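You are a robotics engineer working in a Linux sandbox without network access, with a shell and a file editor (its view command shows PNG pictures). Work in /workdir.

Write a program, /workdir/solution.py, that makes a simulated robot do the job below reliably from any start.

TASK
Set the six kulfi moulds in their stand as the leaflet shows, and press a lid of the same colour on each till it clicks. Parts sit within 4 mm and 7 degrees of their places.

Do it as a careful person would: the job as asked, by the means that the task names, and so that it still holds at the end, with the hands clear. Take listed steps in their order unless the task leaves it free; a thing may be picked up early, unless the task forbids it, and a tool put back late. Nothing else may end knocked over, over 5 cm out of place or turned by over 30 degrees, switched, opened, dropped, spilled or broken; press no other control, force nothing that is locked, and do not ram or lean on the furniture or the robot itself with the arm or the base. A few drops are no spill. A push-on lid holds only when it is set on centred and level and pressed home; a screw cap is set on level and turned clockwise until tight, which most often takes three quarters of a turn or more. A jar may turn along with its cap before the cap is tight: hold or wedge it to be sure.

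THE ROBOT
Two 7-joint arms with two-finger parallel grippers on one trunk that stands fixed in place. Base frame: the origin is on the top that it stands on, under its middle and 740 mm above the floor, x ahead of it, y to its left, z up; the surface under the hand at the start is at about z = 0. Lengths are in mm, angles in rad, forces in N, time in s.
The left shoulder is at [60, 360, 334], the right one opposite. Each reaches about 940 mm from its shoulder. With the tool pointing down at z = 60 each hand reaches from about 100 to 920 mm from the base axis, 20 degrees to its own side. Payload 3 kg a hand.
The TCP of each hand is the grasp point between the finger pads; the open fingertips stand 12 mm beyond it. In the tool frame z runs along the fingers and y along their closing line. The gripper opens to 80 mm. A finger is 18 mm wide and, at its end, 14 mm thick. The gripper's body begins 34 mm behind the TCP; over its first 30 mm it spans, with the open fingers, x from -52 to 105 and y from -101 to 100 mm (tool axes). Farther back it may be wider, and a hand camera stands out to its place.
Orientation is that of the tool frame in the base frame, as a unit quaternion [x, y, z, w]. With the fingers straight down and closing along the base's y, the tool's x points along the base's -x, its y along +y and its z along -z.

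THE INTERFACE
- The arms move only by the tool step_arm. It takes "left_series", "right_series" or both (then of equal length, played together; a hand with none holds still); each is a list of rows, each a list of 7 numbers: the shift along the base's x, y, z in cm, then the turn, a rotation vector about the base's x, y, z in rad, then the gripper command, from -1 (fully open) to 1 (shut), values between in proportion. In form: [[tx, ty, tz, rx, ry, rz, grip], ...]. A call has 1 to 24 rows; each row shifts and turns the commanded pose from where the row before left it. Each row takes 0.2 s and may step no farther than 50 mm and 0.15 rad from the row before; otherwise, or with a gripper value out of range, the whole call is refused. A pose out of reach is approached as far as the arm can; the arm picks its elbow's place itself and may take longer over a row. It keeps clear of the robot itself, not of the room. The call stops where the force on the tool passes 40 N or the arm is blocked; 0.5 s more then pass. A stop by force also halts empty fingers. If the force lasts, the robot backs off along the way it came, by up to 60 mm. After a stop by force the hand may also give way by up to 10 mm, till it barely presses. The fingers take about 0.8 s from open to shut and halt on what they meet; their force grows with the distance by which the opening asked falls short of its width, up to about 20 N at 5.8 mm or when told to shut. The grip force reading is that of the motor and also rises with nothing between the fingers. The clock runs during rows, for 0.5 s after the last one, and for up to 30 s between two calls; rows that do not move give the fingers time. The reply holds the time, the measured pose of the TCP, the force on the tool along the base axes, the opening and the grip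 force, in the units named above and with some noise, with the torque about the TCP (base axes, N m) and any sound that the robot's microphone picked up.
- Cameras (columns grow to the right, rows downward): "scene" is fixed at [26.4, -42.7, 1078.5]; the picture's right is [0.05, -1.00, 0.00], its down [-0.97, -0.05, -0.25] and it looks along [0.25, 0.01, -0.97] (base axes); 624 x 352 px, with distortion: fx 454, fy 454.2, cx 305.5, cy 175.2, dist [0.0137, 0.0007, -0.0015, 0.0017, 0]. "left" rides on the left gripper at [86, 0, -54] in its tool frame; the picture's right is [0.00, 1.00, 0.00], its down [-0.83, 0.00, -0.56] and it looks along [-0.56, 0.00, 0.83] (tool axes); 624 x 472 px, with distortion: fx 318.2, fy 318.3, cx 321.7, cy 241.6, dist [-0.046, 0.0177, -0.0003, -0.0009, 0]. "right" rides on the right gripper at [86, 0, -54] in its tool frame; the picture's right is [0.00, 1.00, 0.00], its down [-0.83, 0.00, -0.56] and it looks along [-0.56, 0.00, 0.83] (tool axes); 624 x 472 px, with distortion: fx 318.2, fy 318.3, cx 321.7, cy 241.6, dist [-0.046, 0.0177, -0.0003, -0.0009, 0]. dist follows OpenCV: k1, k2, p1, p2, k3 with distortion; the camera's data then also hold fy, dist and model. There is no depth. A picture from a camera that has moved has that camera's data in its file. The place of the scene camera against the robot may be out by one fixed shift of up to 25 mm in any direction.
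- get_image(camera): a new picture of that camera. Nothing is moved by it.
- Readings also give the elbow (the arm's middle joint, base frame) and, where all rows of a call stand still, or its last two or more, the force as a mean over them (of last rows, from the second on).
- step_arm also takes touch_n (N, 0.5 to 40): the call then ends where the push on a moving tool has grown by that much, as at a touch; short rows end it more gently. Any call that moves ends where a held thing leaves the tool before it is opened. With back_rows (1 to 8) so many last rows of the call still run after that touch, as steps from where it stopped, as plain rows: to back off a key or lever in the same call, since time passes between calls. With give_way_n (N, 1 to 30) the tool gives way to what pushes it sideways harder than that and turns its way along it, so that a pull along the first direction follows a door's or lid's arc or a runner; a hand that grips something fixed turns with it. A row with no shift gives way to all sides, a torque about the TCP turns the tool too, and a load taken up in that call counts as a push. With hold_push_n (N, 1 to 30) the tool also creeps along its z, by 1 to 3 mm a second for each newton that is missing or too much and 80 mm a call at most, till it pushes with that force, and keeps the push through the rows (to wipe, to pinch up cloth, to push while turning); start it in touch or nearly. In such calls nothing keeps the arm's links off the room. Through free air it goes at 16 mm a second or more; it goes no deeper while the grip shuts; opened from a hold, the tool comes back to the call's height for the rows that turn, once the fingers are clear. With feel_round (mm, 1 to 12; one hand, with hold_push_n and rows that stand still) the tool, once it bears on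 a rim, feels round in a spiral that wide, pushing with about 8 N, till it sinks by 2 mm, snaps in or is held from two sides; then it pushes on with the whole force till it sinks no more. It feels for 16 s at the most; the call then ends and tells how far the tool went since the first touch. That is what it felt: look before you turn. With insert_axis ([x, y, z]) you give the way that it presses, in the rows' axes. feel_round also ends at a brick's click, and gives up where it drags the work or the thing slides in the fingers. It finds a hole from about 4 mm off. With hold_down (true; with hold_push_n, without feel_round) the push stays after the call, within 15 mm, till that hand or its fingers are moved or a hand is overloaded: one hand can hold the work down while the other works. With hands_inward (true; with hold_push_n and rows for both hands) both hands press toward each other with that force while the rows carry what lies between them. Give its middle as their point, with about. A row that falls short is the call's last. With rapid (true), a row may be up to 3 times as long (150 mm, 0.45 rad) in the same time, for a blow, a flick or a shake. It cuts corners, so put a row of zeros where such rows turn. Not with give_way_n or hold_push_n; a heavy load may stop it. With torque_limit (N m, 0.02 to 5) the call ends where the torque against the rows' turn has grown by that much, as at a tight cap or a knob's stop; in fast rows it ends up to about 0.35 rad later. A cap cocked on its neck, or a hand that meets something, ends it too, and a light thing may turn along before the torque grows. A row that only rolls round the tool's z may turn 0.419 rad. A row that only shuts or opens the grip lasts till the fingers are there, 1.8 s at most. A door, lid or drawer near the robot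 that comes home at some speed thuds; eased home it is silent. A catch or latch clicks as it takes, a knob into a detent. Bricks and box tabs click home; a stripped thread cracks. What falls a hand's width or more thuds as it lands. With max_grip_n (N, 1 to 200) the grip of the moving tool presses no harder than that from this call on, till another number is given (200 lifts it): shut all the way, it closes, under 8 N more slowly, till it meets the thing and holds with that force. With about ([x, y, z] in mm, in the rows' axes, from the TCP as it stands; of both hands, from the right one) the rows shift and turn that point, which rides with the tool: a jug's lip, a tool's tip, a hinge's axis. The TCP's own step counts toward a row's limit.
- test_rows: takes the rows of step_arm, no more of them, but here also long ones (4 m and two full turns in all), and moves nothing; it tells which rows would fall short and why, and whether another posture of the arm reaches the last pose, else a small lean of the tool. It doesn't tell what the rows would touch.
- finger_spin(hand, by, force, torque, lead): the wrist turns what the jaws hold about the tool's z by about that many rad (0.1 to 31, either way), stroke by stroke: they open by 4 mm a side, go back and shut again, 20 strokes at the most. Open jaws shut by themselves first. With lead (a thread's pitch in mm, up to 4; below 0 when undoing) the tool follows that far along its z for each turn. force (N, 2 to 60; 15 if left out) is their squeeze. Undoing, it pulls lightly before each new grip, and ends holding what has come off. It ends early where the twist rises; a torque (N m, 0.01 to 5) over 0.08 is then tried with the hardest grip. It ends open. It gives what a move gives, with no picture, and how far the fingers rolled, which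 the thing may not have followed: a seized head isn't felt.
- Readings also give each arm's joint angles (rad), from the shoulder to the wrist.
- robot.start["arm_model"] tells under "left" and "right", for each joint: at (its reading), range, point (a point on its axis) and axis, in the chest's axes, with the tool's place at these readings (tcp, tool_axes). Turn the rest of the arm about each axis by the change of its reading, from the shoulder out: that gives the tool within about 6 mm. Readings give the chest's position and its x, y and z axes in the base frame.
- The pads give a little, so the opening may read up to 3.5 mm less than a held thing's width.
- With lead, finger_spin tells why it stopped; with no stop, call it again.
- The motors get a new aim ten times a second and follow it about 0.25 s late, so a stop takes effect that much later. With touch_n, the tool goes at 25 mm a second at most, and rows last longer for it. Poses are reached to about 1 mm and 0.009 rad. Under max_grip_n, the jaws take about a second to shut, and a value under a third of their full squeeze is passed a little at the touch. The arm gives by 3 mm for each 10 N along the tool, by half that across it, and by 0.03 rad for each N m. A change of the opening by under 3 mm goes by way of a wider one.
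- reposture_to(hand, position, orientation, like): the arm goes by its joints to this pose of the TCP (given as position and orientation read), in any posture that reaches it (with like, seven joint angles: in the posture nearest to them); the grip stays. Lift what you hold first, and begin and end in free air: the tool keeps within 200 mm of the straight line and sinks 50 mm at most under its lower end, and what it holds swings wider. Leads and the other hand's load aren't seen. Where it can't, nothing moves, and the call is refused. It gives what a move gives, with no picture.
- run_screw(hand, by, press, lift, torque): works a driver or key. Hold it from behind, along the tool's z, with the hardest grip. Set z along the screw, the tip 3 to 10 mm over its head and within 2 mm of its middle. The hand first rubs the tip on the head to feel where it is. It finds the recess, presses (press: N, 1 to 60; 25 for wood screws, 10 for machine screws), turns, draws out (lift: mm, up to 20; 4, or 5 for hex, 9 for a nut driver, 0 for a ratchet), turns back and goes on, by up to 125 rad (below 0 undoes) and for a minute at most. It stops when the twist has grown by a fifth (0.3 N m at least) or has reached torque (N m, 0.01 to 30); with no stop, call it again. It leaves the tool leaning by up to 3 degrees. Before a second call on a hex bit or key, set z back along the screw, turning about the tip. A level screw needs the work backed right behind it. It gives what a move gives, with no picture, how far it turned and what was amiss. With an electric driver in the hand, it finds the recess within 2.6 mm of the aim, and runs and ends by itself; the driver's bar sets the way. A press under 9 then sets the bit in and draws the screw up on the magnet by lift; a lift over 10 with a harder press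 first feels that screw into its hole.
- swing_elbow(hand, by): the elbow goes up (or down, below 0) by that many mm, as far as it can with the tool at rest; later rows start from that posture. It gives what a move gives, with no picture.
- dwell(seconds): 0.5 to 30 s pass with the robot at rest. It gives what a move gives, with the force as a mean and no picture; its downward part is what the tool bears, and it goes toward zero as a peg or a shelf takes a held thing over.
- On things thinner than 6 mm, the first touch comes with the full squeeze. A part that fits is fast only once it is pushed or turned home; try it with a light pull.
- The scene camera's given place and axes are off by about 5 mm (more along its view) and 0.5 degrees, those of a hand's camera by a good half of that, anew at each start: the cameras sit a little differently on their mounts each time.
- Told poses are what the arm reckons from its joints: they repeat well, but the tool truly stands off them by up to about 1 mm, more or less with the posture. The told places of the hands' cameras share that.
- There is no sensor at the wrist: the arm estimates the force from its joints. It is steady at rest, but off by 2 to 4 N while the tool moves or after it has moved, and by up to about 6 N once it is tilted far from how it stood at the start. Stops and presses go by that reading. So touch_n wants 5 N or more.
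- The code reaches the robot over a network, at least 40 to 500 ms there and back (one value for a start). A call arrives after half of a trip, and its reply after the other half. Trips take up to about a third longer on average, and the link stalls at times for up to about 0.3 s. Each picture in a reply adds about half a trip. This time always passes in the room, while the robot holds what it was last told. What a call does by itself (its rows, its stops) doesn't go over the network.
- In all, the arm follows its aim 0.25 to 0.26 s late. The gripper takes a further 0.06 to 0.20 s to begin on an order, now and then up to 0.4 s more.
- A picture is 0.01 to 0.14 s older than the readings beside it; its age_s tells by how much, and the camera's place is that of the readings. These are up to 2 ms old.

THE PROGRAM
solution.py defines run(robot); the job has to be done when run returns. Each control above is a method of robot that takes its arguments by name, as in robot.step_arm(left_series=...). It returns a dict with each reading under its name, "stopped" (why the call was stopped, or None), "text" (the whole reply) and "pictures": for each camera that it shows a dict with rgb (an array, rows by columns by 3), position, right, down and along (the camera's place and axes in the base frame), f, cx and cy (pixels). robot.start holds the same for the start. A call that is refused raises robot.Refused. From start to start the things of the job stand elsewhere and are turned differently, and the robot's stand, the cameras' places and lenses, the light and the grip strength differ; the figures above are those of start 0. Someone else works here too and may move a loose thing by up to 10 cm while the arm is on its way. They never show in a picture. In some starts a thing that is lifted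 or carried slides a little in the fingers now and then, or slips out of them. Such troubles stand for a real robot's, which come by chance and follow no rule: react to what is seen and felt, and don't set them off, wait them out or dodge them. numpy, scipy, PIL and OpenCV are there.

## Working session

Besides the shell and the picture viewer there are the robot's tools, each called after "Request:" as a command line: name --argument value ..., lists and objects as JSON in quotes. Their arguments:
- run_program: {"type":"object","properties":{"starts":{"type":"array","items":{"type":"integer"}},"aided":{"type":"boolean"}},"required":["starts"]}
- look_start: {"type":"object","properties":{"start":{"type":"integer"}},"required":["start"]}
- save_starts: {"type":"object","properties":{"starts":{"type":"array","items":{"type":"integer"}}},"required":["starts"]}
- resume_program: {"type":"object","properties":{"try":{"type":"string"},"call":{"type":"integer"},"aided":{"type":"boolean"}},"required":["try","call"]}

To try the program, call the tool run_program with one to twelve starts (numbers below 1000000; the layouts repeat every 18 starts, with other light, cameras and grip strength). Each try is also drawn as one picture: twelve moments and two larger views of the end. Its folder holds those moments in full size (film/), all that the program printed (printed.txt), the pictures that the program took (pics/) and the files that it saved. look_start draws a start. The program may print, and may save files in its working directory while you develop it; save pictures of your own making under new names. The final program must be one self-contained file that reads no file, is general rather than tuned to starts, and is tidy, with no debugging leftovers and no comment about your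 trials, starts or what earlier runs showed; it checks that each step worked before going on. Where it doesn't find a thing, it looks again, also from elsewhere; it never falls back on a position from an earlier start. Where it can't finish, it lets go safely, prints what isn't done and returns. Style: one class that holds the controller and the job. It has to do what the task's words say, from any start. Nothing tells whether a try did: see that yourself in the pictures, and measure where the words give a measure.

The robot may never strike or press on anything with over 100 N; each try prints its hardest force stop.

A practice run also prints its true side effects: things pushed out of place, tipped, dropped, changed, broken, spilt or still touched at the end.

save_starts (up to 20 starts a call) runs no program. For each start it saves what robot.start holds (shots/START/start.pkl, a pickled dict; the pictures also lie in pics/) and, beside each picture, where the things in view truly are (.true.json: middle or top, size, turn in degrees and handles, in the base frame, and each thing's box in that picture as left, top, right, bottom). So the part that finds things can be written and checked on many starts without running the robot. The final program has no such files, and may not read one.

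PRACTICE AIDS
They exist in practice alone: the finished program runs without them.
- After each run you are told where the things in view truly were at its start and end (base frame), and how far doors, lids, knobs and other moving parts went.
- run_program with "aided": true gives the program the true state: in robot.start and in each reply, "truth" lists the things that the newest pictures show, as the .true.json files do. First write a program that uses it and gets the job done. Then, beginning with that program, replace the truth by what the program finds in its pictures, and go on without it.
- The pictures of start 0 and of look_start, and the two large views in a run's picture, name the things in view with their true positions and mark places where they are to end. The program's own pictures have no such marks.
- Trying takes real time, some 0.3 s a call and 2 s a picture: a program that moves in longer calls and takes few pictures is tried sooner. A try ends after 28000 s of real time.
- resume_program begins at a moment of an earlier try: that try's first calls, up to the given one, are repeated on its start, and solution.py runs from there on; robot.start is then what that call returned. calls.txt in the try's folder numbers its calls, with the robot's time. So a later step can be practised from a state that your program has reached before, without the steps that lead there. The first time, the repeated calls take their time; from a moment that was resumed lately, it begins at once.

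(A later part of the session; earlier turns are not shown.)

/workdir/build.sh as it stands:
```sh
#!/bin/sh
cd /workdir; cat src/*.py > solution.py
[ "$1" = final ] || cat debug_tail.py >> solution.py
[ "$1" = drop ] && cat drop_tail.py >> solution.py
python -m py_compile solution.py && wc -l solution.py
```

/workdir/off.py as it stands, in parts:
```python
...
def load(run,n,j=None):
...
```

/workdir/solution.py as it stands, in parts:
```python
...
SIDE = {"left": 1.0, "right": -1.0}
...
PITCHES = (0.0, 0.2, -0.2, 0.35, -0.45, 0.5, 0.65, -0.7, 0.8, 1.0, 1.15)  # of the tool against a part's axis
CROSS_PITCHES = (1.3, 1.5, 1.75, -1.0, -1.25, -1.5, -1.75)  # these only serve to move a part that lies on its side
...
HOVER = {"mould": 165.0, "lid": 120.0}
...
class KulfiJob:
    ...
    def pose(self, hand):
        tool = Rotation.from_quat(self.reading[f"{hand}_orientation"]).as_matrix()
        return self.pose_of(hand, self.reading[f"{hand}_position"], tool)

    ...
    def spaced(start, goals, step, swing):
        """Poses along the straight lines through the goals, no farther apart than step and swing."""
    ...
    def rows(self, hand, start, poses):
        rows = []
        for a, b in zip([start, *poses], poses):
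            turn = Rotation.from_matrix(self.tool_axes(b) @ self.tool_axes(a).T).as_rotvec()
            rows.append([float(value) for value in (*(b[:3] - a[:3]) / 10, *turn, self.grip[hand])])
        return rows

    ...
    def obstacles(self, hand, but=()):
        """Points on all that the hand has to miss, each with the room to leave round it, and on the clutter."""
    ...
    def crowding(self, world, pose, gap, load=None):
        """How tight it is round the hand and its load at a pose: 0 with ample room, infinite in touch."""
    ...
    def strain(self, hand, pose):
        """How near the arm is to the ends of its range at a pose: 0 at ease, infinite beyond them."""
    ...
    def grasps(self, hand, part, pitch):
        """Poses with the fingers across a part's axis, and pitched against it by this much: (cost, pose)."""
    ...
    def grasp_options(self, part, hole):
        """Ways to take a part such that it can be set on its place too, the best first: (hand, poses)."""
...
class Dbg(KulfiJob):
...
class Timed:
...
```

```bash
cd /workdir && cat src/c_cam.py
```

```text
    # ------------------------------------------------------------------ cameras

    def set_up_camera(self, hand):
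        """Take a hand camera's mount and white balance from the start's picture."""
        picture = self.robot.start["pictures"][hand]
        tcp, tool = self.pose(hand)[:3], self.tool_axes(self.pose(hand))
        axes = np.array([picture["right"], picture["down"], picture["along"]], float)
        rgb = np.asarray(picture["rgb"], np.float32).reshape(-1, 3)[::7]
        rgb = rgb[(rgb.max(1) < 245) & (rgb.min(1) > 50)]
        gain = np.ones(3, np.float32)
        for spread in (0.3, 0.15):
            shown = rgb * gain
            grey = rgb[np.ptp(shown, axis=1) < spread * shown.max(1)]
            if len(grey) > 200:
                gain = 1 / np.median(grey / grey.mean(1, keepdims=True), axis=0)
        return Record(place=tool.T @ (picture["position"] - tcp), gain=gain, error=np.zeros(6), known=False,
                      axes=Rotation.from_matrix(axes @ tool).as_matrix())

    def make_view(self, hand, picture, tcp, gap):
        """A picture with the tool's pose, its colours in balance and the fingers masked."""
        mount = self.mounts[hand]
        axes = np.array([picture["right"], picture["down"], picture["along"]], float)
        raw = np.asarray(picture["rgb"], np.float32) / 255
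        clipped = np.clip((raw.min(2, keepdims=True) - 0.85) / 0.13, 0, 1)
        rgb = raw * (mount.gain * (1 - clipped) + clipped)
        red, green, blue = np.moveaxis(rgb, 2, 0)
        hue, saturation, value = cv2.split(cv2.cvtColor(cv2.GaussianBlur(rgb, (0, 0), 0.6), cv2.COLOR_RGB2HSV))
        colours = {name: ((hue > low) & (hue < high) & (saturation > least) & (value > 0.06)).astype(np.float32)
                   for name, (low, high, least) in COLOURS.items()}
        view = Record(hand=hand, tcp=np.array(tcp, float), lens=picture, rgb=rgb, colours=colours,
                      hue=hue, saturation=saturation, value=value,
                      tool=Rotation.from_matrix(axes.T @ mount.axes).as_matrix(),
                      tones=np.dstack([(red + green + blue) / 3, red - green, green - blue]),
                      clear=np.ones(rgb.shape[:2], np.uint8))
        for side in (1, -1):
            corners = [(x * wide, side * (gap / 2 + y), z) for x in (-1, 1)
                       for wide, y, z in ((10, -2, 13), (10, 16, 13), (10, -2, -9), (14, 2, -40), (14, 32, -40))]
            self.blank(view, view.clear, view.tcp + np.array(corners) @ view.tool.T)
        return view

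    def look(self, hand):
        picture = self.robot.get_image(camera=hand)["pictures"][hand]
        return self.make_view(hand, picture, self.pose(hand)[:3], self.gap(hand))

    def eye(self, view, error=None):
        """The camera's place and its axes (as rows) for a view."""
        mount = self.mounts[view.hand]
        error = mount.error if error is None else error
        tool = view.tool @ Rotation.from_rotvec(error[3:]).as_matrix()
        return view.tcp + view.tool @ (mount.place + error[:3]), mount.axes @ tool.T

    def project(self, view, points, error=None):
        """Pixels of points in the base frame; what lies outside the lens's field lands far off."""
        origin, axes = self.eye(view, error)
        x, y, depth = np.moveaxis((np.asarray(points, float) - origin) @ axes.T, -1, 0)
        depth = np.maximum(depth, np.hypot(x, y) / 6 + 1e-6)
        x, y = x / depth, y / depth
        lens = view.lens
        k1, k2, p1, p2, k3 = lens.get("dist", np.zeros(5))
        r2 = np.minimum(x * x + y * y, 2.0)
        scale = 1 + r2 * (k1 + r2 * (k2 + r2 * k3))
        u = x * scale + 2 * p1 * x * y + p2 * (r2 + 2 * x * x)
        v = y * scale + 2 * p2 * x * y + p1 * (r2 + 2 * y * y)
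        return np.stack([lens["f"] * u + lens["cx"], lens.get("fy", lens["f"]) * v + lens["cy"]], -1)

    def rays(self, view, pixels):
        """The directions in which these pixels look, in the base frame."""
        lens = view.lens
        matrix = np.array([[lens["f"], 0, lens["cx"]], [0, lens.get("fy", lens["f"]), lens["cy"]], [0, 0, 1]])
        flat = cv2.undistortPoints(np.array(pixels, float)[:, None], matrix, np.array(lens.get("dist", np.zeros(5))))
        return np.c_[flat[:, 0], np.ones(len(flat))] @ self.eye(view)[1]

    @staticmethod
    def patches(view, colour, largest, least_fill):
        """The centres of the patches of a colour in a picture."""
        mask = view.colours[colour].astype(np.uint8) * view.clear
        _, _, stats, centres = cv2.connectedComponentsWithStats(mask)
        return [centre for centre, (_, _, width, height, area) in zip(centres[1:], stats[1:])
                if 80 < area < largest and area > least_fill * width * height]

    def blank(self, view, mask, points):
        """Clear the outline of a convex body in a picture's mask."""
        hull = cv2.convexHull(self.project(view, points).astype(np.float32))
        cv2.fillConvexPoly(mask, np.round(hull).astype(np.int32), 0)

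    @staticmethod
    def sample(image, pixels):
        """The image at an array of pixel places; 0 outside it."""
        grid = np.asarray(pixels, np.float32).reshape(len(pixels), -1, 2)
        return cv2.remap(image, grid, None, cv2.INTER_LINEAR).reshape(pixels.shape[:-1] + image.shape[2:])

    # ------------------------------------------------------------------ edge models

    @staticmethod
    def turn(yaw):
        c, s = np.cos(yaw), np.sin(yaw)
        return np.array([[c, -s, 0.0], [s, c, 0.0], [0.0, 0.0, 1.0]])

    @staticmethod
    def ring(radius, z, count=60):
        """Points of a level circle, and its outward directions."""
        angle = np.arange(count) * 2 * np.pi / count
        outward = np.stack([np.cos(angle), np.sin(angle), np.zeros(count)], 1)
        return radius * outward + z * UP, outward

    @staticmethod
    def rectangle(half, z, corner=3.0, step=5.0):
        """Points along the sides of a level rectangle, and its outward directions."""
        points, outward = [], []
        for k, sign in itertools.product((0, 1), (1, -1)):
            normal, along = sign * np.eye(3)[k], np.eye(3)[1 - k]
            span = half[1 - k] - corner
            for t in np.linspace(-span, span, int(2 * span / step)):
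                points.append(half[k] * normal + t * along + z * UP)
                outward.append(normal)
        return np.array(points), np.array(outward)

    def stand_edges(self, eye=None):
        """The top plate's edges with their tangents; its lower edges too where the eye sees them."""
        circle, outward = self.ring(HOLE_RADIUS, 0, 32)
        pieces = [self.rectangle(STAND_HALF, 0)] + [(circle + (u, v, 0), -outward) for hole, (u, v) in enumerate(HOLES)
                                                    if (hole, "mould") not in self.seated]
        points, outward = (np.vstack(column) for column in zip(*pieces))
        if eye is not None:
            shown = np.sum(outward * (eye - points), 1) > 0.2 * eye[2]
            points, outward = np.vstack([points, points[shown] - PLATE * UP]), np.vstack([outward, outward[shown]])
        return points, np.cross(UP, outward)

    def filled_stand_edges(self, eye=None):
        """The stand's edges, and those of the tops of the parts that sit in it."""
        pieces = [self.stand_edges(eye)]
        for hole, kind in self.seated:
            if kind == "lid" or (hole, "lid") not in self.seated:
                circle, outward = self.ring(RADIUS[kind] - 0.5, SEATED[kind] - STAND_TOP - 1, 32)
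                pieces.append((circle + (*HOLES[hole], 0), np.cross(UP, outward)))
        return [np.vstack(column) for column in zip(*pieces)]

    def tray_edges(self, eye=None):
        pieces = [self.rectangle(np.subtract(TRAY_HALF, inset), 0, corner=18.0) for inset in (0.0, 3.0)]
        points, outward = (np.vstack(column) for column in zip(*pieces))
        return points, np.cross(UP, outward)

    def part_edges(self, kind, eye, lowest=-np.inf):
        """A part's outline and the edge of its top face, as seen from the eye in the part's frame."""
        profile = PROFILE[kind]
        rings = [self.ring(radius, z) for radius, z in profile]
        outward = rings[0][1]
        around = np.cross(UP, outward)
        facing = [np.full(len(outward), eye[2])]
        for (r0, z0), (r1, z1), (points, _) in zip(profile, profile[1:], rings):
            facing.append(np.sum(((z0 - z1) * outward + (r1 - r0) * UP) * (eye - points), 1))
        facing.append(np.full(len(outward), profile[-1][1] - eye[2]))
        pieces = []
        for k, (points, _) in enumerate(rings):
            shown = (facing[k] > 0) != (facing[k + 1] > 0)
            if kind == "lid" and k != 1:
                shown |= (facing[0 if k == 0 else -1] > 0) & (facing[2] > 0)
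            pieces.append((points[shown], around[shown]))
        wall, (top, foot) = facing[2], (rings[1][0], rings[2][0])
        for i in np.flatnonzero((wall > 0) != np.roll(wall > 0, -1)):
            j = (i + 1) % len(wall)
            share = wall[i] / (wall[i] - wall[j])
            a, b = (ends[i] + share * (ends[j] - ends[i]) for ends in (top, foot))
            steps = np.arange(2.0, np.linalg.norm(b - a) - 1, 3.0)[:, None]
            along = (b - a) / np.linalg.norm(b - a)
            pieces.append((a + steps * along, np.tile(along, (len(steps), 1))))
        if kind == "mould" and eye[2] > 0:
            mouth, filling = self.ring(*MOUTH)[0], self.ring(*FILLING)[0]
            far = np.sum(outward * (eye - mouth), 1) < 0
            pieces.append((np.where(far[:, None], filling, mouth), around))
        points, tangents = (np.vstack(column) for column in zip(*pieces))
        return points[points[:, 2] > lowest], tangents[points[:, 2] > lowest]

    # ------------------------------------------------------------------ finding and fitting models

    def edge_lines(self, view, points, tangents, reach):
        """The strength of colour edges along lines across a model's edges."""
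        pixels = self.project(view, points)
        along = self.project(view, points + 0.1 * tangents) - pixels
        along /= np.linalg.norm(along, axis=1, keepdims=True) + 1e-9
        normals = along[:, ::-1] * (1, -1)
        offsets = np.arange(-np.ceil(reach) - 3, np.ceil(reach) + 3.1, 0.25)
        lines = pixels[:, None] + offsets[:, None] * normals[:, None]
        tones = sum(self.sample(view.tones, lines + shift * along[:, None]) for shift in (-1, 0, 1)) / 3
        slope = ndimage.gaussian_filter1d(tones, 2.0, axis=1, order=1, mode="nearest") * 4
        strength = np.linalg.norm(slope, axis=2)
        clear = ndimage.minimum_filter1d(self.sample(view.clear, lines), 17, axis=1) > 0
        return Record(pixels=pixels, normals=normals, offsets=offsets, strength=strength * clear, clear=clear)

    @staticmethod
    def nearest_edges(lines, expected, window):
        """For each line the offset of the best edge near the expected one, and how far to trust it."""
        strength, rows = lines.strength, np.arange(len(expected))
        peak = (strength > np.roll(strength, 1, 1)) & (strength >= np.roll(strength, -1, 1))
        peak[:, [0, -1]] = False
        score = peak * strength * np.exp(-0.5 * ((lines.offsets - expected[:, None]) / window) ** 2)
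        best = np.clip(score.argmax(1), 1, strength.shape[1] - 2)
        a, b, c = (strength[rows, best + k] for k in (-1, 0, 1))
        found = lines.offsets[best] + 0.25 * np.clip(0.5 * (c - a) / (2 * b - a - c + 1e-9), -1, 1)
        trust = b * b / (b * b + 0.02 ** 2) * (np.abs(found - expected) < 2.5 * window) * (score.max(1) > 0)
        return found, trust

    def fit(self, view, edges, place, guess, span):
        """Fit an edge model's pose: search a grid within span of the guess, then refine.

        place(values) gives the model's origin and axes, edges(eye) its edges in its own frame.
        """
        guess, span = np.array(guess, float), np.array(span, float)
        values = guess.copy()
        for stage in range(4):
            origin, axes = place(values)
            local, tangents = edges(axes.T @ (self.eye(view)[0] - origin))
            pixels = self.project(view, origin + local @ axes.T)
            moved = [place(values + step) for step in np.diag(span) * 0.01]
            motion = np.stack([(self.project(view, o + local @ a.T) - pixels) * 100 for o, a in moved], 2)
            reach = min(np.abs(motion).sum(2).max(), 40.0) if stage == 0 else 3.0
            lines = self.edge_lines(view, origin + local @ axes.T, tangents @ axes.T, reach)
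            seen = lines.clear[:, len(lines.offsets) // 2]
            if seen.sum() < 12:
                return Record(values=guess, support=0.0, seen=0.0, place=place(guess))
            jacobian = np.einsum("ni,nik->nk", lines.normals, motion)
            change = self.grid_search(lines, jacobian, seen) if stage == 0 else np.zeros(len(span))
            for window in ((1.5, 1.0) if stage < 2 else (1.0, 0.7)):
                found, trust = self.nearest_edges(lines, jacobian @ change, window)
                for _ in range(3):
                    weight = trust / (1 + ((found - jacobian @ change) / (0.5 * window)) ** 2)
                    weighted = jacobian.T * weight
                    change = np.linalg.solve(weighted @ jacobian + np.eye(len(span)),
                                             weighted @ found - (values - guess) / span)
            values = values + change * span
        close = trust * (np.abs(found - jacobian @ change) < 1.0)
        return Record(values=values, place=place(values), support=close[seen].mean(), seen=seen.mean(),
                      local=local, normals=lines.normals, weight=weight,
                      pixels=lines.pixels + found[:, None] * lines.normals)

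    @staticmethod
    def grid_search(lines, jacobian, seen):
        """The change, within plus or minus one for each value, that puts most of a model on edges."""
        sway = np.sqrt(np.mean(jacobian[seen] ** 2, 0))
        step = max(0.7, (np.prod(2 * sway + 1) / 6000) ** (1 / len(sway)))
        axes = [np.linspace(-1, 1, 2 * int(round(s / step)) + 1) if s > step / 2 else [0.0] for s in sway]
        grid = np.array(list(itertools.product(*axes)))
        votes = ndimage.gaussian_filter1d(lines.strength / (lines.strength + 0.03), 2 * step, axis=1)
        index = np.round((grid @ jacobian.T - lines.offsets[0]) * 4).astype(int)
        score = votes[np.arange(len(votes)), np.clip(index, 0, votes.shape[1] - 1)].mean(1)
        return grid[np.argmax(score * (1 - 0.02 * np.sum(grid ** 2, 1)))]

    def top_view(self, view, z, step):
        """The directions of a picture's edges, laid out on the level plane at height z."""
        origin = self.eye(view)[0]
        reach = 1.6 * origin[2]
        x = np.arange(max(origin[0] - reach, TABLE[0]), min(origin[0] + reach, TABLE[1]), step)
        y = np.arange(max(origin[1] - reach, TABLE[2]), min(origin[1] + reach, TABLE[3]), step)
        points = np.stack(np.broadcast_arrays(x[:, None], y[None], z), -1)
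        pixels = self.project(view, points)
        blur = max(0.3, 0.4 * step * view.lens["f"] / (origin[2] - z))
        tones = cv2.GaussianBlur(self.sample(cv2.GaussianBlur(view.tones, (0, 0), blur), pixels), (0, 0), 0.7)
        clear = cv2.erode(self.sample(view.clear, pixels), np.ones((5, 5), np.uint8))
        dx, dy = np.gradient(tones, axis=(0, 1))
        energy = np.sum(dx * dx + dy * dy, 2)
        scale = clear / (energy + 0.025 ** 2)
        return Record(x=x, y=y, step=step, field=(np.sum(dx * dx - dy * dy, 2) * scale, np.sum(2 * dx * dy, 2) * scale))

    @staticmethod
    def match(top, points, tangents):
        """How well level edges fit a top view, for every place of their origin."""
        half = int(np.abs(points[:, :2]).max() / top.step) + 2
        rows, columns = (np.round(points[:, :2] / top.step).astype(int) + half).T
        pattern = (tangents[:, 1] ** 2 - tangents[:, 0] ** 2, -2 * tangents[:, 0] * tangents[:, 1])
        score = 0
        for field, weights in zip(top.field, pattern):
            kernel = np.zeros((2 * half + 1,) * 2, np.float32)
            np.add.at(kernel, (rows, columns), weights)
            score = score + cv2.filter2D(field.astype(np.float32), -1, kernel, borderType=cv2.BORDER_CONSTANT)
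        return score

    def level_place(self, values):
        """The pose of something level, from its x, y, z and yaw."""
        return np.array(values[:3]), self.turn(values[3])

    def find_level(self, view, edges, z, leeway, heading=0.0):
        """Search a whole picture for a level model at height z, turned up to a quarter turn from the heading."""
        points, tangents = edges()
        layers = [(self.top_view(view, z + rise, 3.0), points[:, 2] == rise) for rise in np.unique(points[:, 2])]
        peaks = []
        for yaw in heading + np.radians(np.arange(-90, 90, 2.5)):
            axes = self.turn(yaw)
            score = sum(self.match(top, points[on] @ axes.T, tangents[on] @ axes.T) for top, on in layers)
            i, j = np.unravel_index(score.argmax(), score.shape)
            peaks.append((score[i, j], layers[0][0].x[i], layers[0][0].y[j], z, yaw))
        return self.fit(view, edges, self.level_place, max(peaks)[1:], (5, 5, leeway, 0.03))

    def adjust_mount(self, hand, fits):
        """Find the camera's true seat from views of the stand at several turns of the wrist."""
        def misfit(values):
            origin, axes = self.level_place((*values[:2], STAND_TOP, values[2]))
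            errors = [np.sqrt(fit.weight) * np.sum(fit.normals * (
                self.project(view, origin + fit.local @ axes.T, values[3:]) - fit.pixels), 1) for view, fit in fits]
            return np.concatenate(errors + [values[3:] / (5.0, 5.0, 5.0, 0.006, 0.006, 0.002)])

        x, y, _, yaw = fits[0][1].values
        best = least_squares(misfit, [x, y, yaw, *self.mounts[hand].error],
                             x_scale=[1, 1, 0.01, 1, 1, 1, 0.003, 0.003, 0.003])
        self.mounts[hand].error = best.x[3:]
        return best.x[:3], np.sqrt(np.mean(best.fun ** 2))
```

```bash
cd /workdir && ls runs/028_start93 | head; ls runs/028_start93/*.pkl | wc -l; cat runs/028_start93/printed.txt; grep -n "not in reach\|survey\|====" runs/028_start93/log.txt | cut -c1-420 | sed -n 1,40p
```

```text
calls.txt
film
film.png
log.txt
pics
printed.txt
solution.py
view001.pkl
view002.pkl
view003.pkl
84
At the mould of the front right hole: the left hand didn't arrive: stopped in row 5 (left hand): the held thing left the tool; the commanded pose is now the measured one.
At the mould of the front right hole: no loose yellow mould is within reach.
At the mould of the front right hole: no loose yellow mould is within reach.
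At the mould of the front right hole: no loose yellow mould is within reach.
At the mould of the front right hole: no loose yellow mould is within reach.
At the mould of the front right hole: no loose yellow mould is within reach.
At the mould of the front right hole: no loose yellow mould is within reach.
Not done: the mould of the front right hole, the lid of the back right hole, the lid of the back middle hole, the lid of the back left hole, the lid of the front right hole, the lid of the front middle hole, the lid of the front left hole.
real 956 {'step_arm': 380.43, 'get_image': 155.44, 'test_rows': 136.26, 'reposture_to': 4.16} cpu 154 views 84
44:[  62.2] survey 141 [('mould', 'green', [401, 154, 82]), ('mould', 'pink', [382, 249, 82]), ('mould', 'pink', [322, 132, 82]), ('mould', 'green', [503, 336, 78]), ('lid', 'green', [222, -325, 16]), ('lid', 'pink', [411, -323, 20]), ('lid', 'pink', [440, -37, 16]), ('lid', 'yellow', [378, -399, 20]), ('mould', 'yellow', [214, 106, 78]), ('mould', 'yellow', [230, 238, 78]), ('lid', 'green', [436, -126, 16]), ('lid',
45:[  62.2] ==== step (0, 'mould')
71:[ 112.9] ==== step (1, 'mould')
98:[ 146.0] ==== step (2, 'mould')
124:[ 177.8] ==== step (3, 'mould')
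210:[ 221.2] survey 70 [('mould', 'pink', [383, 249, 82]), ('mould', 'green', [503, 336, 78]), ('lid', 'green', [223, -326, 16]), ('lid', 'yellow', [378, -398, 20]), ('lid', 'green', [435, -128, 16]), ('lid', 'pink', [439, -36, 16]), ('lid', 'pink', [412, -322, 20]), ('lid', 'yellow', [478, -406, 16]), ('mould', 'yellow', [240, 309, 22], array([0.14, 0.98, 0.11]))] [array([ 357.05, -324.76,   13.02,    1.56]), array(
211:[ 221.2] ==== step (4, 'mould')
236:[ 267.3] ==== step (5, 'mould')
261:[ 298.8] ==== step (3, 'mould')
264:[ 307.2] not in reach right [[233.78043031536052, 265.10360912921874, 165.0, 1.4111045362027212, -0.29395912374350086, -0.17340793782645592], [233.78043031536052, 265.10360912921874, 22.78319266948047, 1.4111045362027212, -0.29395912374350086, -0.17340793782645592]]
265:[ 307.2] not in reach right [[233.78043031536052, 265.10360912921874, 200.0, 1.4111045362027212, -0.29395912374350086, -0.17340793782645592], [233.78043031536052, 265.10360912921874, 165.0, 1.4111045362027212, -0.29395912374350086, -0.17340793782645592], [233.78043031536052, 265.10360912921874, 22.78319266948047, 1.4111045362027212, -0.29395912374350086, -0.17340793782645592]]
266:[ 307.2] not in reach right [[233.78043031536052, 265.10360912921874, 165.0, 4.552697189792514, 0.29395912374350086, 0.17340793782645614], [233.78043031536052, 265.10360912921874, 22.783192669480474, 4.552697189792514, 0.29395912374350086, 0.17340793782645614]]
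267:[ 307.2] not in reach right [[233.78043031536052, 265.10360912921874, 200.0, 4.552697189792514, 0.29395912374350086, 0.17340793782645614], [233.78043031536052, 265.10360912921874, 165.0, 4.552697189792514, 0.29395912374350086, 0.17340793782645614], [233.78043031536052, 265.10360912921874, 22.783192669480474, 4.552697189792514, 0.29395912374350086, 0.17340793782645614]]
268:[ 307.2] not in reach right [[238.3497073539566, 297.5731143190492, 165.0, 1.4309892142418512, -0.042230653379434546, -2.220446049250313e-16], [238.3497073539566, 297.5731143190492, 26.86926393919274, 1.4309892142418512, -0.042230653379434546, -2.220446049250313e-16]]
269:[ 307.2] not in reach right [[238.3497073539566, 297.5731143190492, 200.0, 1.4309892142418512, -0.042230653379434546, -2.220446049250313e-16], [238.3497073539566, 297.5731143190492, 165.0, 1.4309892142418512, -0.042230653379434546, -2.220446049250313e-16], [238.3497073539566, 297.5731143190492, 26.86926393919274, 1.4309892142418512, -0.042230653379434546, -2.220446049250313e-16]]
270:[ 307.2] not in reach right [[238.3497073539566, 297.5731143190492, 165.0, 4.572581867831643, 0.042230653379434546, 0.0], [238.3497073539566, 297.5731143190492, 26.86926393919273, 4.572581867831643, 0.042230653379434546, 0.0]]
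271:[ 307.2] not in reach right [[238.3497073539566, 297.5731143190492, 200.0, 4.572581867831643, 0.042230653379434546, 0.0], [238.3497073539566, 297.5731143190492, 165.0, 4.572581867831643, 0.042230653379434546, 0.0], [238.3497073539566, 297.5731143190492, 26.86926393919273, 4.572581867831643, 0.042230653379434546, 0.0]]
343:[ 333.8] survey 61 [('lid', 'green', [222, -325, 16]), ('lid', 'green', [436, -127, 16]), ('lid', 'yellow', [378, -399, 20]), ('lid', 'pink', [439, -35, 16]), ('lid', 'pink', [410, -322, 20]), ('lid', 'yellow', [479, -407, 16]), ('mould', 'yellow', [240, 310, 21], array([0.15, 0.98, 0.11]))] [array([ 356.93, -326.14,   13.24,   -1.58]), array([362.76, 209.35,  13.39,  -1.57])] [array([-3.6 , -0.46,  0.47, -1.66, 
344:[ 333.8] ==== step (3, 'mould')
345:[ 333.8] not in reach right [[233.0552112082154, 265.3467762173403, 165.0, 4.54615232597712, 0.28890087929774744, 0.1735048477230512], [233.0552112082154, 265.3467762173403, 22.76100357923579, 4.54615232597712, 0.28890087929774744, 0.1735048477230512]]
346:[ 333.8] not in reach right [[233.0552112082154, 265.3467762173403, 200.0, 4.54615232597712, 0.28890087929774744, 0.1735048477230512], [233.0552112082154, 265.3467762173403, 165.0, 4.54615232597712, 0.28890087929774744, 0.1735048477230512], [233.0552112082154, 265.3467762173403, 22.76100357923579, 4.54615232597712, 0.28890087929774744, 0.1735048477230512]]
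347:[ 333.8] not in reach right [[233.0552112082154, 265.3467762173403, 165.0, 1.4045596723873288, -0.28890087929774744, -0.1735048477230512], [233.0552112082154, 265.3467762173403, 22.761003579235798, 1.4045596723873288, -0.28890087929774744, -0.1735048477230512]]
348:[ 333.8] not in reach right [[233.0552112082154, 265.3467762173403, 200.0, 1.4045596723873288, -0.28890087929774744, -0.1735048477230512], [233.0552112082154, 265.3467762173403, 165.0, 1.4045596723873288, -0.28890087929774744, -0.1735048477230512], [233.0552112082154, 265.3467762173403, 22.761003579235798, 1.4045596723873288, -0.28890087929774744, -0.1735048477230512]]
469:[ 375.0] survey 57 [('lid', 'green', [436, -126, 16]), ('lid', 'pink', [412, -323, 20]), ('lid', 'pink', [439, -36, 16]), ('lid', 'green', [222, -324, 16]), ('lid', 'yellow', [378, -399, 20]), ('lid', 'yellow', [478, -406, 16]), ('mould', 'yellow', [240, 310, 19], array([0.13, 0.99, 0.08]))] [array([ 359.32, -324.75,   13.06,   -1.58]), array([364.59, 209.44,  13.36,  -1.58])] [array([-3.6 , -0.46,  0.47, -1.66, 
470:[ 375.0] ==== step (3, 'mould')
589:[ 412.8] survey 55 [('lid', 'green', [223, -326, 16]), ('lid', 'pink', [410, -323, 20]), ('lid', 'yellow', [379, -399, 20]), ('lid', 'green', [436, -127, 16]), ('lid', 'pink', [440, -37, 16]), ('lid', 'yellow', [478, -405, 16]), ('mould', 'yellow', [240, 310, 22], array([0.15, 0.98, 0.13]))] [array([ 357.58, -325.72,   13.28,   -1.58]), array([363.12, 209.07,  13.46,  -1.57])] [array([-3.6 , -0.46,  0.47, -1.66, 
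590:[ 412.8] ==== step (3, 'mould')
591:[ 412.8] not in reach right [[233.37397699623986, 265.515996087132, 165.0, 4.541707699017441, 0.30761431334239164, 0.1731245952590761], [233.37397699623986, 265.515996087132, 22.840518966870256, 4.541707699017441, 0.30761431334239164, 0.1731245952590761]]
592:[ 412.8] not in reach right [[233.37397699623986, 265.515996087132, 200.0, 4.541707699017441, 0.30761431334239164, 0.1731245952590761], [233.37397699623986, 265.515996087132, 165.0, 4.541707699017441, 0.30761431334239164, 0.1731245952590761], [233.37397699623986, 265.515996087132, 22.840518966870256, 4.541707699017441, 0.30761431334239164, 0.1731245952590761]]
593:[ 412.8] not in reach right [[233.37397699623986, 265.515996087132, 165.0, 1.4001150454276488, -0.30761431334239164, -0.1731245952590763], [233.37397699623986, 265.515996087132, 22.84051896687027, 1.4001150454276488, -0.30761431334239164, -0.1731245952590763]]
594:[ 412.8] not in reach right [[233.37397699623986, 265.515996087132, 200.0, 1.4001150454276488, -0.30761431334239164, -0.1731245952590763], [233.37397699623986, 265.515996087132, 165.0, 1.4001150454276488, -0.30761431334239164, -0.1731245952590763], [233.37397699623986, 265.515996087132, 22.84051896687027, 1.4001150454276488, -0.30761431334239164, -0.1731245952590763]]
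595:[ 412.8] not in reach right [[238.21561934615724, 297.8923774216233, 165.0, 1.4223539221843202, -0.055684363527193526, 0.0], [238.21561934615724, 297.8923774216233, 26.982300633873603, 1.4223539221843202, -0.055684363527193526, 0.0]]
596:[ 412.8] not in reach right [[238.21561934615724, 297.8923774216233, 200.0, 1.4223539221843202, -0.055684363527193526, 0.0], [238.21561934615724, 297.8923774216233, 165.0, 1.4223539221843202, -0.055684363527193526, 0.0], [238.21561934615724, 297.8923774216233, 26.982300633873603, 1.4223539221843202, -0.055684363527193526, 0.0]]
597:[ 412.8] not in reach right [[238.21561934615724, 297.8923774216233, 165.0, 4.563946575774113, 0.05568436352719397, 2.220446049250313e-16], [238.21561934615724, 297.8923774216233, 26.982300633873617, 4.563946575774113, 0.05568436352719397, 2.220446049250313e-16]]
598:[ 412.8] not in reach right [[238.21561934615724, 297.8923774216233, 200.0, 4.563946575774113, 0.05568436352719397, 2.220446049250313e-16], [238.21561934615724, 297.8923774216233, 165.0, 4.563946575774113, 0.05568436352719397, 2.220446049250313e-16], [238.21561934615724, 297.8923774216233, 26.982300633873617, 4.563946575774113, 0.05568436352719397, 2.220446049250313e-16]]
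768:[ 454.6] survey 49 [('lid', 'green', [222, -326, 16]), ('lid', 'yellow', [378, -398, 20]), ('lid', 'green', [435, -128, 16]), ('lid', 'pink', [439, -36, 16]), ('lid', 'pink', [411, -324, 20]), ('lid', 'yellow', [479, -408, 16]), ('mould', 'yellow', [240, 311, 21], array([0.14, 0.98, 0.1 ]))] [array([ 356.87, -324.82,   13.09,    1.56]), array([362.92, 209.8 ,  13.13,  -1.57])] [array([-3.6 , -0.46,  0.47, -1.66, 
769:[ 454.6] ==== step (3, 'mould')
770:[ 454.6] not in reach right [[233.68031826226292, 266.295303283157, 165.0, 4.549148842930097, 0.2821342027676774, 0.17362768082098112], [233.68031826226292, 266.295303283157, 22.730515211266184, 4.549148842930097, 0.2821342027676774, 0.17362768082098112]]
771:[ 454.6] not in reach right [[233.68031826226292, 266.295303283157, 200.0, 4.549148842930097, 0.2821342027676774, 0.17362768082098112], [233.68031826226292, 266.295303283157, 165.0, 4.549148842930097, 0.2821342027676774, 0.17362768082098112], [233.68031826226292, 266.295303283157, 22.730515211266184, 4.549148842930097, 0.2821342027676774, 0.17362768082098112]]
772:[ 454.6] not in reach right [[233.68031826226292, 266.295303283157, 165.0, 1.407556189340304, -0.2821342027676774, -0.1736276808209809], [233.68031826226292, 266.295303283157, 22.730515211266177, 1.407556189340304, -0.2821342027676774, -0.1736276808209809]]
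```

```bash
cd /workdir && sed -n 155,200p runs/028_start93/calls.txt | cut -c1-250; cat exp_tail.py | head -50
```

```text
155 288.4 s get_image
156 289.8 s step_arm
157 291.3 s step_arm
158 293.8 s step_arm
159 295.8 s step_arm
160 297.1 s step_arm
161 298.8 s step_arm
162 299.1 s get_image
163 299.8 s test_rows
164 304.9 s step_arm
165 307.2 s reposture_to
166 307.5 s test_rows
167 307.8 s test_rows
168 308.1 s test_rows
169 308.3 s test_rows
170 308.6 s test_rows
171 308.8 s test_rows
172 309.1 s test_rows
173 309.4 s test_rows
174 310.5 s step_arm
175 311.4 s step_arm
176 313.4 s step_arm
177 313.6 s get_image
178 316.0 s step_arm
179 316.2 s get_image
180 318.1 s step_arm
181 318.3 s get_image
182 320.8 s step_arm
183 321.0 s get_image
184 322.4 s step_arm
185 324.5 s step_arm
186 324.7 s get_image
187 327.2 s step_arm
188 327.4 s get_image
189 329.3 s step_arm
190 329.5 s get_image
191 332.1 s step_arm
192 332.3 s get_image
193 333.8 s step_arm
194 349.2 s test_rows
195 349.5 s test_rows
196 349.8 s test_rows
197 350.0 s test_rows
198 351.3 s step_arm
199 352.2 s step_arm
200 354.2 s step_arm


def run(robot):
    j = Dbg(Timed(robot))
    for hand in SIDE:
        pose = j.pose(hand); j.glide(hand, [np.r_[pose[:2], max(pose[2], HIGH + 10), pose[3:]]])
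    j.survey()
    for hole, depth in ((0, 12.0), (1, 6.0)):
        GRIP_DEPTH['mould'] = depth
        j.fetch('mould', hole)
        load = j.held; hand = load.hand
        world = j.obstacles(hand)
        def options():
            for spot in j.free_spots(hand, world):
                for yaw in j.yaws(hand, spot)[::2]:
                    down = j.resting_pose(load, spot, yaw, load.hold[3] + 1.0)
                    poses = [down + 100 * RISE, down + 50 * RISE, down]
                    yield j.trouble(hand, world, poses, 60, load), poses
        j.carry(options)
        j.move(hand, [j.pose(hand) - 65 * RISE])
        for force in (10, 6, 4, 3, 2, 1.5, 1.0):
            p = j.pose(hand)
            j.send(hand, j.rows(hand, p, [p] * 8), max_grip_n=force)
            j.look(hand)
            t = min((t for t in j.truth if 'mould' in t['name']), key=lambda t: np.linalg.norm(t['centre'] - j.pose(hand)[:3]))
            print(force, j.pose(hand), j.gap(hand), j.reading[hand + '_finger_force'], j.reading[hand + '_force'], t['centre'], t['tilt'])
            if j.gap(hand) < 20: break
        j.send(hand, j.rows(hand, p, [p] * 4), max_grip_n=200)
        if j.holds():
            j.move(hand, [j.pose(hand) - 15 * RISE])
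            j.let_go(100)
        j.held = None
        j.draw_back(); j.survey()
```

```bash
cd /workdir && grep -n "look\|survey" runs/028_start93/log.txt | cut -c1-60 | sed -n 30,60p | tr '\n' ';'
cat > res_tail.py <<'EOF'


def resumed(robot, run, n):
    d = pickle.load(open(f'/workdir/runs/{run}/view{n:03d}.pkl', 'rb'))
    s0 = pickle.load(open('/workdir/shots/0/start.pkl', 'rb'))
    now = robot.start
    t = Timed(robot); t.start = s0
    j = Dbg(t)
    for k, v in d['state'].items(): setattr(j, k, v)
    j.reading = now if 'left_position' in now else d['reading']
    return j
EOF
cat > x1.py <<'EOF'

def run(robot):
    j = resumed(robot, '028_start93', 45)
    print(sorted(robot.start))
    print(j.pose('left'), j.pose('right'), [(p.kind, p.colour, p.origin) for p in j.parts])
    part = [p for p in j.parts if p.kind == 'mould'][0]
    for hand, poses in j.grasp_options(part, 3):
        start = j.pose(hand)
        ps = j.spaced(start, poses, 120.0, 0.6)
        print(hand, poses, len(ps))
        print(robot.test_rows(**{f"{hand}_series": j.rows(hand, start, ps)})['text'][:700])
EOF
./build.sh; cat res_tail.py x1.py >> solution.py
```

```text
143:[ 202.1] look 29 left;145:[ 204.8] look 30 left;147:[ 206.9] look 31 left;149:[ 209.4] look 32 left;152:[ 212.4] look 33 right;154:[ 215.1] look 34 right;156:[ 217.2] look 35 right;158:[ 219.7] look 36 right;210:[ 221.2] survey 70 [('mould', 'pink', [383, 249, 82]), (;213:[ 243.6] look 37 left;218:[ 249.0] look 38 left;225:[ 256.7] look 39 left;234:[ 267.3] look 40 left;238:[ 274.2] look 41 left;243:[ 279.5] look 42 left;250:[ 288.1] look 43 left;259:[ 298.8] look 44 left;276:[ 313.4] look 45 left;278:[ 316.0] look 46 left;280:[ 318.1] look 47 left;282:[ 320.8] look 48 left;285:[ 324.5] look 49 right;287:[ 327.2]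 look 50 right;289:[ 329.3] look 51 right;291:[ 332.1] look 52 right;343:[ 333.8] survey 61 [('lid', 'green', [222, -325, 16]), (;353:[ 354.2] look 53 left;355:[ 356.8] look 54 left;357:[ 358.9] look 55 left;359:[ 361.7] look 56 left;362:[ 365.5] look 57 right;1490 solution.py
```

Request:
resume_program --try "028_start93" --call 165

```text
start 93: the program ran to its end; ended at 309 s after 4 calls; force stops 0; side effects: none; picture: runs/029_start93/film.png
truly, at the start (base frame, mm): kulfi stand middle [262.0, -57.0, 23.0], turned -1.0 degrees; yellow kulfi mould middle [214.0, 106.0, 39.0], turned -36.0 degrees; green kulfi mould middle [504.0, 336.0, 39.0], turned 63.0 degrees; pink kulfi mould middle [322.0, 131.0, 43.0], turned 90.0 degrees; pink kulfi mould middle [383.0, 249.0, 43.0], turned 14.0 degrees; green kulfi mould middle [401.0, 154.0, 43.0], turned 99.0 degrees; yellow kulfi mould middle [230.0, 238.0, 39.0], turned 27.0 degrees; yellow mould lid middle [481.0, -406.0, 8.0], turned -121.0 degrees; green mould lid middle [436.0, -126.0, 8.0], turned 86.0 degrees; pink mould lid middle [412.0, -323.0, 12.0], turned 162.0 degrees; pink mould lid middle [441.0, -35.0, 8.0], turned 134.0 degrees; green mould lid middle [222.0, -326.0, 8.0], turned -112.0 degrees; yellow mould lid middle [379.0, -399.0, 12.0], turned -84.0 degrees; kulfi leaflet middle [641.0, -98.0, 133.0], turned -84.0 degrees; small grey tray middle [360.0, -325.0, 7.0], turned -90.0 degrees; stone mortar middle [700.0, -490.0, 45.0], turned -90.0 degrees
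truly, at the end (base frame, mm): kulfi stand middle [262.0, -57.0, 23.0], turned -1.0 degrees; yellow kulfi mould middle [190.0, -19.0, 46.0], turned -17.0 degrees; green kulfi mould middle [262.0, -92.0, 46.0], turned -23.0 degrees; pink kulfi mould middle [334.0, -22.0, 46.0], turned 25.0 degrees; pink kulfi mould middle [190.0, -92.0, 46.0], turned -100.0 degrees; green kulfi mould middle [263.0, -21.0, 46.0], turned 147.0 degrees; yellow kulfi mould middle [235.0, 272.0, 19.0], turned -1.0 degrees; yellow mould lid middle [481.0, -406.0, 8.0], turned -121.0 degrees; green mould lid middle [436.0, -126.0, 8.0], turned 86.0 degrees; pink mould lid middle [412.0, -323.0, 12.0], turned 162.0 degrees; pink mould lid middle [441.0, -35.0, 8.0], turned 134.0 degrees; green mould lid middle [222.0, -326.0, 8.0], turned -112.0 degrees; yellow mould lid middle [379.0, -399.0, 12.0], turned -84.0 degrees; red checked cloth middle [302.0, 520.0, 24.0], its own corners [[383.0, 523.0, 1.0], [331.0, 423.0, 1.0], [215.0, 407.0, 18.0], [347.0, 566.0, 1.0]], 21% lying open; yellow dishcloth middle [490.0, 506.0, 18.0], its own corners [[447.0, 516.0, 6.0], [490.0, 431.0, 1.0], [544.0, 539.0, 6.0], [499.0, 619.0, 2.0]], 25% lying open; small grey tray middle [360.0, -325.0, 7.0], turned -90.0 degrees
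['arm_model', 'chest axes', 'chest position', 'left_elbow', 'left_finger_force', 'left_finger_gap', 'left_force', 'left_ft_torque', 'left_joint angles', 'left_orientation', 'left_position', 'pictures', 'right_elbow', 'right_finger_force', 'right_finger_gap', 'right_force', 'right_ft_torque', 'right_joint angles', 'right_orientation', 'right_position', 'stopped', 'text', 'time_s']
[389.7 419.7 350.1   0.    0.6   0. ] [ 390.5 -419.4  349.8   -0.     0.6    0. ] [('lid', 'green', array([ 222.58, -325.98,   16.5 ])), ('lid', 'yellow', array([ 377.92, -398.22,   20.5 ])), ('lid', 'green', array([ 435.1 , -127.94,   16.5 ])), ('lid', 'pink', array([439.34, -35.72,  16.5 ])), ('lid', 'pink', array([ 411.54, -322.47,   20.5 ])), ('lid', 'yellow', array([ 478.41, -405.93,   16.5 ])), ('mould', 'yellow', array([240.01, 309.38,  21.81]))]
right [array([233.78, 265.1 , 165.  ,   1.41,  -0.29,  -0.17]), array([233.78, 265.1 ,  22.78,   1.41,  -0.29,  -0.17])] 9
right hand would fall short: row 8, 9 (row 8: the arm would meet the robot's body; short by 31.0 mm and 0.0 rad; no clear posture reaches the last pose from here; it does with the tool turned by [-0.157, 0.209, 0.017] rad about the base axes)
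right [array([233.78, 265.1 , 165.  ,   4.55,   0.29,   0.17]), array([233.78, 265.1 ,  22.78,   4.55,   0.29,   0.17])] 11
right hand would fall short: row 10, 11 (row 10: the arm would meet the robot's body; short by 31.0 mm and 0.0 rad; no clear posture reaches the last pose from here; it does with the tool turned by [0.192, 0.14, 0.087] rad about the base axes)
right [array([238.35, 297.57, 165.  ,   1.43,  -0.04,  -0.  ]), array([238.35, 297.57,  26.87,   1.43,  -0.04,  -0.  ])] 9
right hand would fall short: row 8, 9 (row 8: the arm would meet the robot's body; short by 22.0 mm and 0.0 rad; no clear posture reaches the last pose from here; it does with the tool turned by [0.07, 0.524, 0.017] rad about the base axes)
right [array([238.35, 297.57, 165.  ,   4.57,   0.04,   0.  ]), array([238.35, 297.57,  26.87,   4.57,   0.04,   0.  ])] 11
right hand would fall short: row 10, 11 (row 10: the arm would meet the robot's body; short by 22.0 mm and 0.0 rad; no clear posture reaches the last pose from here; it does with the tool turned by [0.07, 0.524, 0.017] rad about the base axes)
```

```bash
cd /workdir && cat > x1.py <<'EOF'

def run(robot):
    j = resumed(robot, '028_start93', 45)
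    part = [p for p in j.parts if p.kind == 'mould'][0]
    for hand in SIDE:
        world = j.obstacles(hand, but=[part])
        for pitch in PITCHES + CROSS_PITCHES:
            for cost, grasp in j.grasps(hand, part, pitch):
                hover = np.r_[grasp[:2], max(HOVER[part.kind], grasp[2] + 70), grasp[3:]]
                cr = max(j.crowding(world, p, 64.0) for p in (grasp, hover))
                if cr < np.inf:
                    st = [j.strain(hand, p) for p in (grasp, hover)]
                    start = j.pose(hand)
                    ps = j.spaced(start, [hover, grasp], 120.0, 0.6)
                    print(hand, pitch, grasp, '%.2f' % cr, np.array(st), robot.test_rows(**{f"{hand}_series": j.rows(hand, start, ps)})['text'][10:260])
EOF
./build.sh; cat res_tail.py x1.py >> solution.py
```

```text
1490 solution.py
```

Request:
resume_program --try "028_start93" --call 165

```text
start 93: the program ran to its end; ended at 310 s after 8 calls; force stops 0; side effects: none; picture: runs/030_start93/film.png
truly, at the start (base frame, mm): kulfi stand middle [262.0, -57.0, 23.0], turned -1.0 degrees; yellow kulfi mould middle [214.0, 106.0, 39.0], turned -36.0 degrees; green kulfi mould middle [504.0, 336.0, 39.0], turned 63.0 degrees; pink kulfi mould middle [322.0, 131.0, 43.0], turned 90.0 degrees; pink kulfi mould middle [383.0, 249.0, 43.0], turned 14.0 degrees; green kulfi mould middle [401.0, 154.0, 43.0], turned 99.0 degrees; yellow kulfi mould middle [230.0, 238.0, 39.0], turned 27.0 degrees; yellow mould lid middle [481.0, -406.0, 8.0], turned -121.0 degrees; green mould lid middle [436.0, -126.0, 8.0], turned 86.0 degrees; pink mould lid middle [412.0, -323.0, 12.0], turned 162.0 degrees; pink mould lid middle [441.0, -35.0, 8.0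], turned 134.0 degrees; green mould lid middle [222.0, -326.0, 8.0], turned -112.0 degrees; yellow mould lid middle [379.0, -399.0, 12.0], turned -84.0 degrees; kulfi leaflet middle [641.0, -98.0, 133.0], turned -84.0 degrees; small grey tray middle [360.0, -325.0, 7.0], turned -90.0 degrees; stone mortar middle [700.0, -490.0, 45.0], turned -90.0 degrees
truly, at the end (base frame, mm): kulfi stand middle [262.0, -57.0, 23.0], turned -1.0 degrees; yellow kulfi mould middle [190.0, -19.0, 46.0], turned -17.0 degrees; green kulfi mould middle [262.0, -92.0, 46.0], turned -23.0 degrees; pink kulfi mould middle [334.0, -22.0, 46.0], turned 25.0 degrees; pink kulfi mould middle [190.0, -92.0, 46.0], turned -100.0 degrees; green kulfi mould middle [263.0, -21.0, 46.0], turned 147.0 degrees; yellow kulfi mould middle [235.0, 272.0, 19.0], turned -1.0 degrees; yellow mould lid middle [481.0, -406.0, 8.0], turned -121.0 degrees; green mould lid middle [436.0, -126.0, 8.0], turned 86.0 degrees; pink mould lid middle [412.0, -323.0, 12.0], turned 162.0 degrees; pink mould lid middle [441.0, -35.0, 8.0], turned 134.0 degrees; green mould lid middle [222.0, -326.0, 8.0], turned -112.0 degrees; yellow mould lid middle [379.0, -399.0, 12.0], turned -84.0 degrees; red checked cloth middle [302.0, 520.0, 24.0], its own corners [[383.0, 523.0, 1.0], [331.0, 423.0, 1.0], [215.0, 407.0, 18.0], [347.0, 566.0, 1.0]], 21% lying open; yellow dishcloth middle [490.0, 506.0, 18.0], its own corners [[447.0, 516.0, 6.0], [490.0, 431.0, 1.0], [544.0, 539.0, 6.0], [499.0, 619.0, 2.0]], 25% lying open; small grey tray middle [360.0, -325.0, 7.0], turned -90.0 degrees
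left 1.5 [238.35 297.57  26.87  -1.71   0.04   0.  ] 5.56 [inf inf] would fall short: row 3, 4, 5, 6 (row 3: the arm would meet the robot's body; short by 3.0 mm and 0.017 rad; no clear posture reaches the last pose from here; it does with the tool turned by [0.07, 0.524, 0.017] rad about the base axes)
left 1.75 [233.78 265.1   22.78  -1.73   0.29   0.17] 1.56 [inf inf] would fall short: row 4, 5, 6 (row 4: the arm would meet the robot's body; short by 65.0 mm and 0.401 rad; no clear posture reaches the last pose from here; it does with the tool turned by [0.035, 0.244, 0.07] rad about the base axes)
left -1.5 [238.35 297.57  26.87   1.43  -0.04  -0.  ] 5.52 [inf inf] would fall short: row 3, 4, 5, 6 (row 3: the arm would meet the robot's body; short by 17.0 mm and 0.105 rad; no clear posture reaches the last pose from here; it does with the tool turned by [-0.314, 0.419, 0.017] rad about the base axes)
left -1.75 [233.78 265.1   22.78   1.41  -0.29  -0.17] 2.20 [inf inf] would fall short: row 3, 4, 5, 6, 7 (row 3: the arm would meet the robot's body; short by 6.0 mm and 0.035 rad; no clear posture reaches the last pose from here; it does with the tool turned by [0.035, 0.244, 0.07] rad about the base axes)
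right 1.5 [238.35 297.57  26.87   4.57   0.04   0.  ] 5.56 [0.93 0.93]  would fall short: row 10, 11 (row 10: the arm would meet the robot's body; short by 22.0 mm and 0.0 rad; no clear posture reaches the last pose from here; it does with the tool turned by [0.07, 0.524, 0.017] rad about the base axes)
right 1.75 [233.78 265.1   22.78   4.55   0.29   0.17] 1.56 [0.77 0.77]  would fall short: row 10, 11 (row 10: the arm would meet the robot's body; short by 31.0 mm and 0.0 rad; no clear posture reaches the last pose from here; it does with the tool turned by [0.192, 0.14, 0.087] rad about the base axes)
right -1.5 [238.35 297.57  26.87   1.43  -0.04  -0.  ] 5.52 [0.24 0.24]  would fall short: row 8, 9 (row 8: the arm would meet the robot's body; short by 22.0 mm and 0.0 rad; no clear posture reaches the last pose from here; it does with the tool turned by [0.07, 0.524, 0.017] rad about the base axes)
right -1.75 [233.78 265.1   22.78   1.41  -0.29  -0.17] 2.20 [0.11 0.11]  would fall short: row 8, 9 (row 8: the arm would meet the robot's body; short by 31.0 mm and 0.0 rad; no clear posture reaches the last pose from here; it does with the tool turned by [-0.157, 0.209, 0.017] rad about the base axes)
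```

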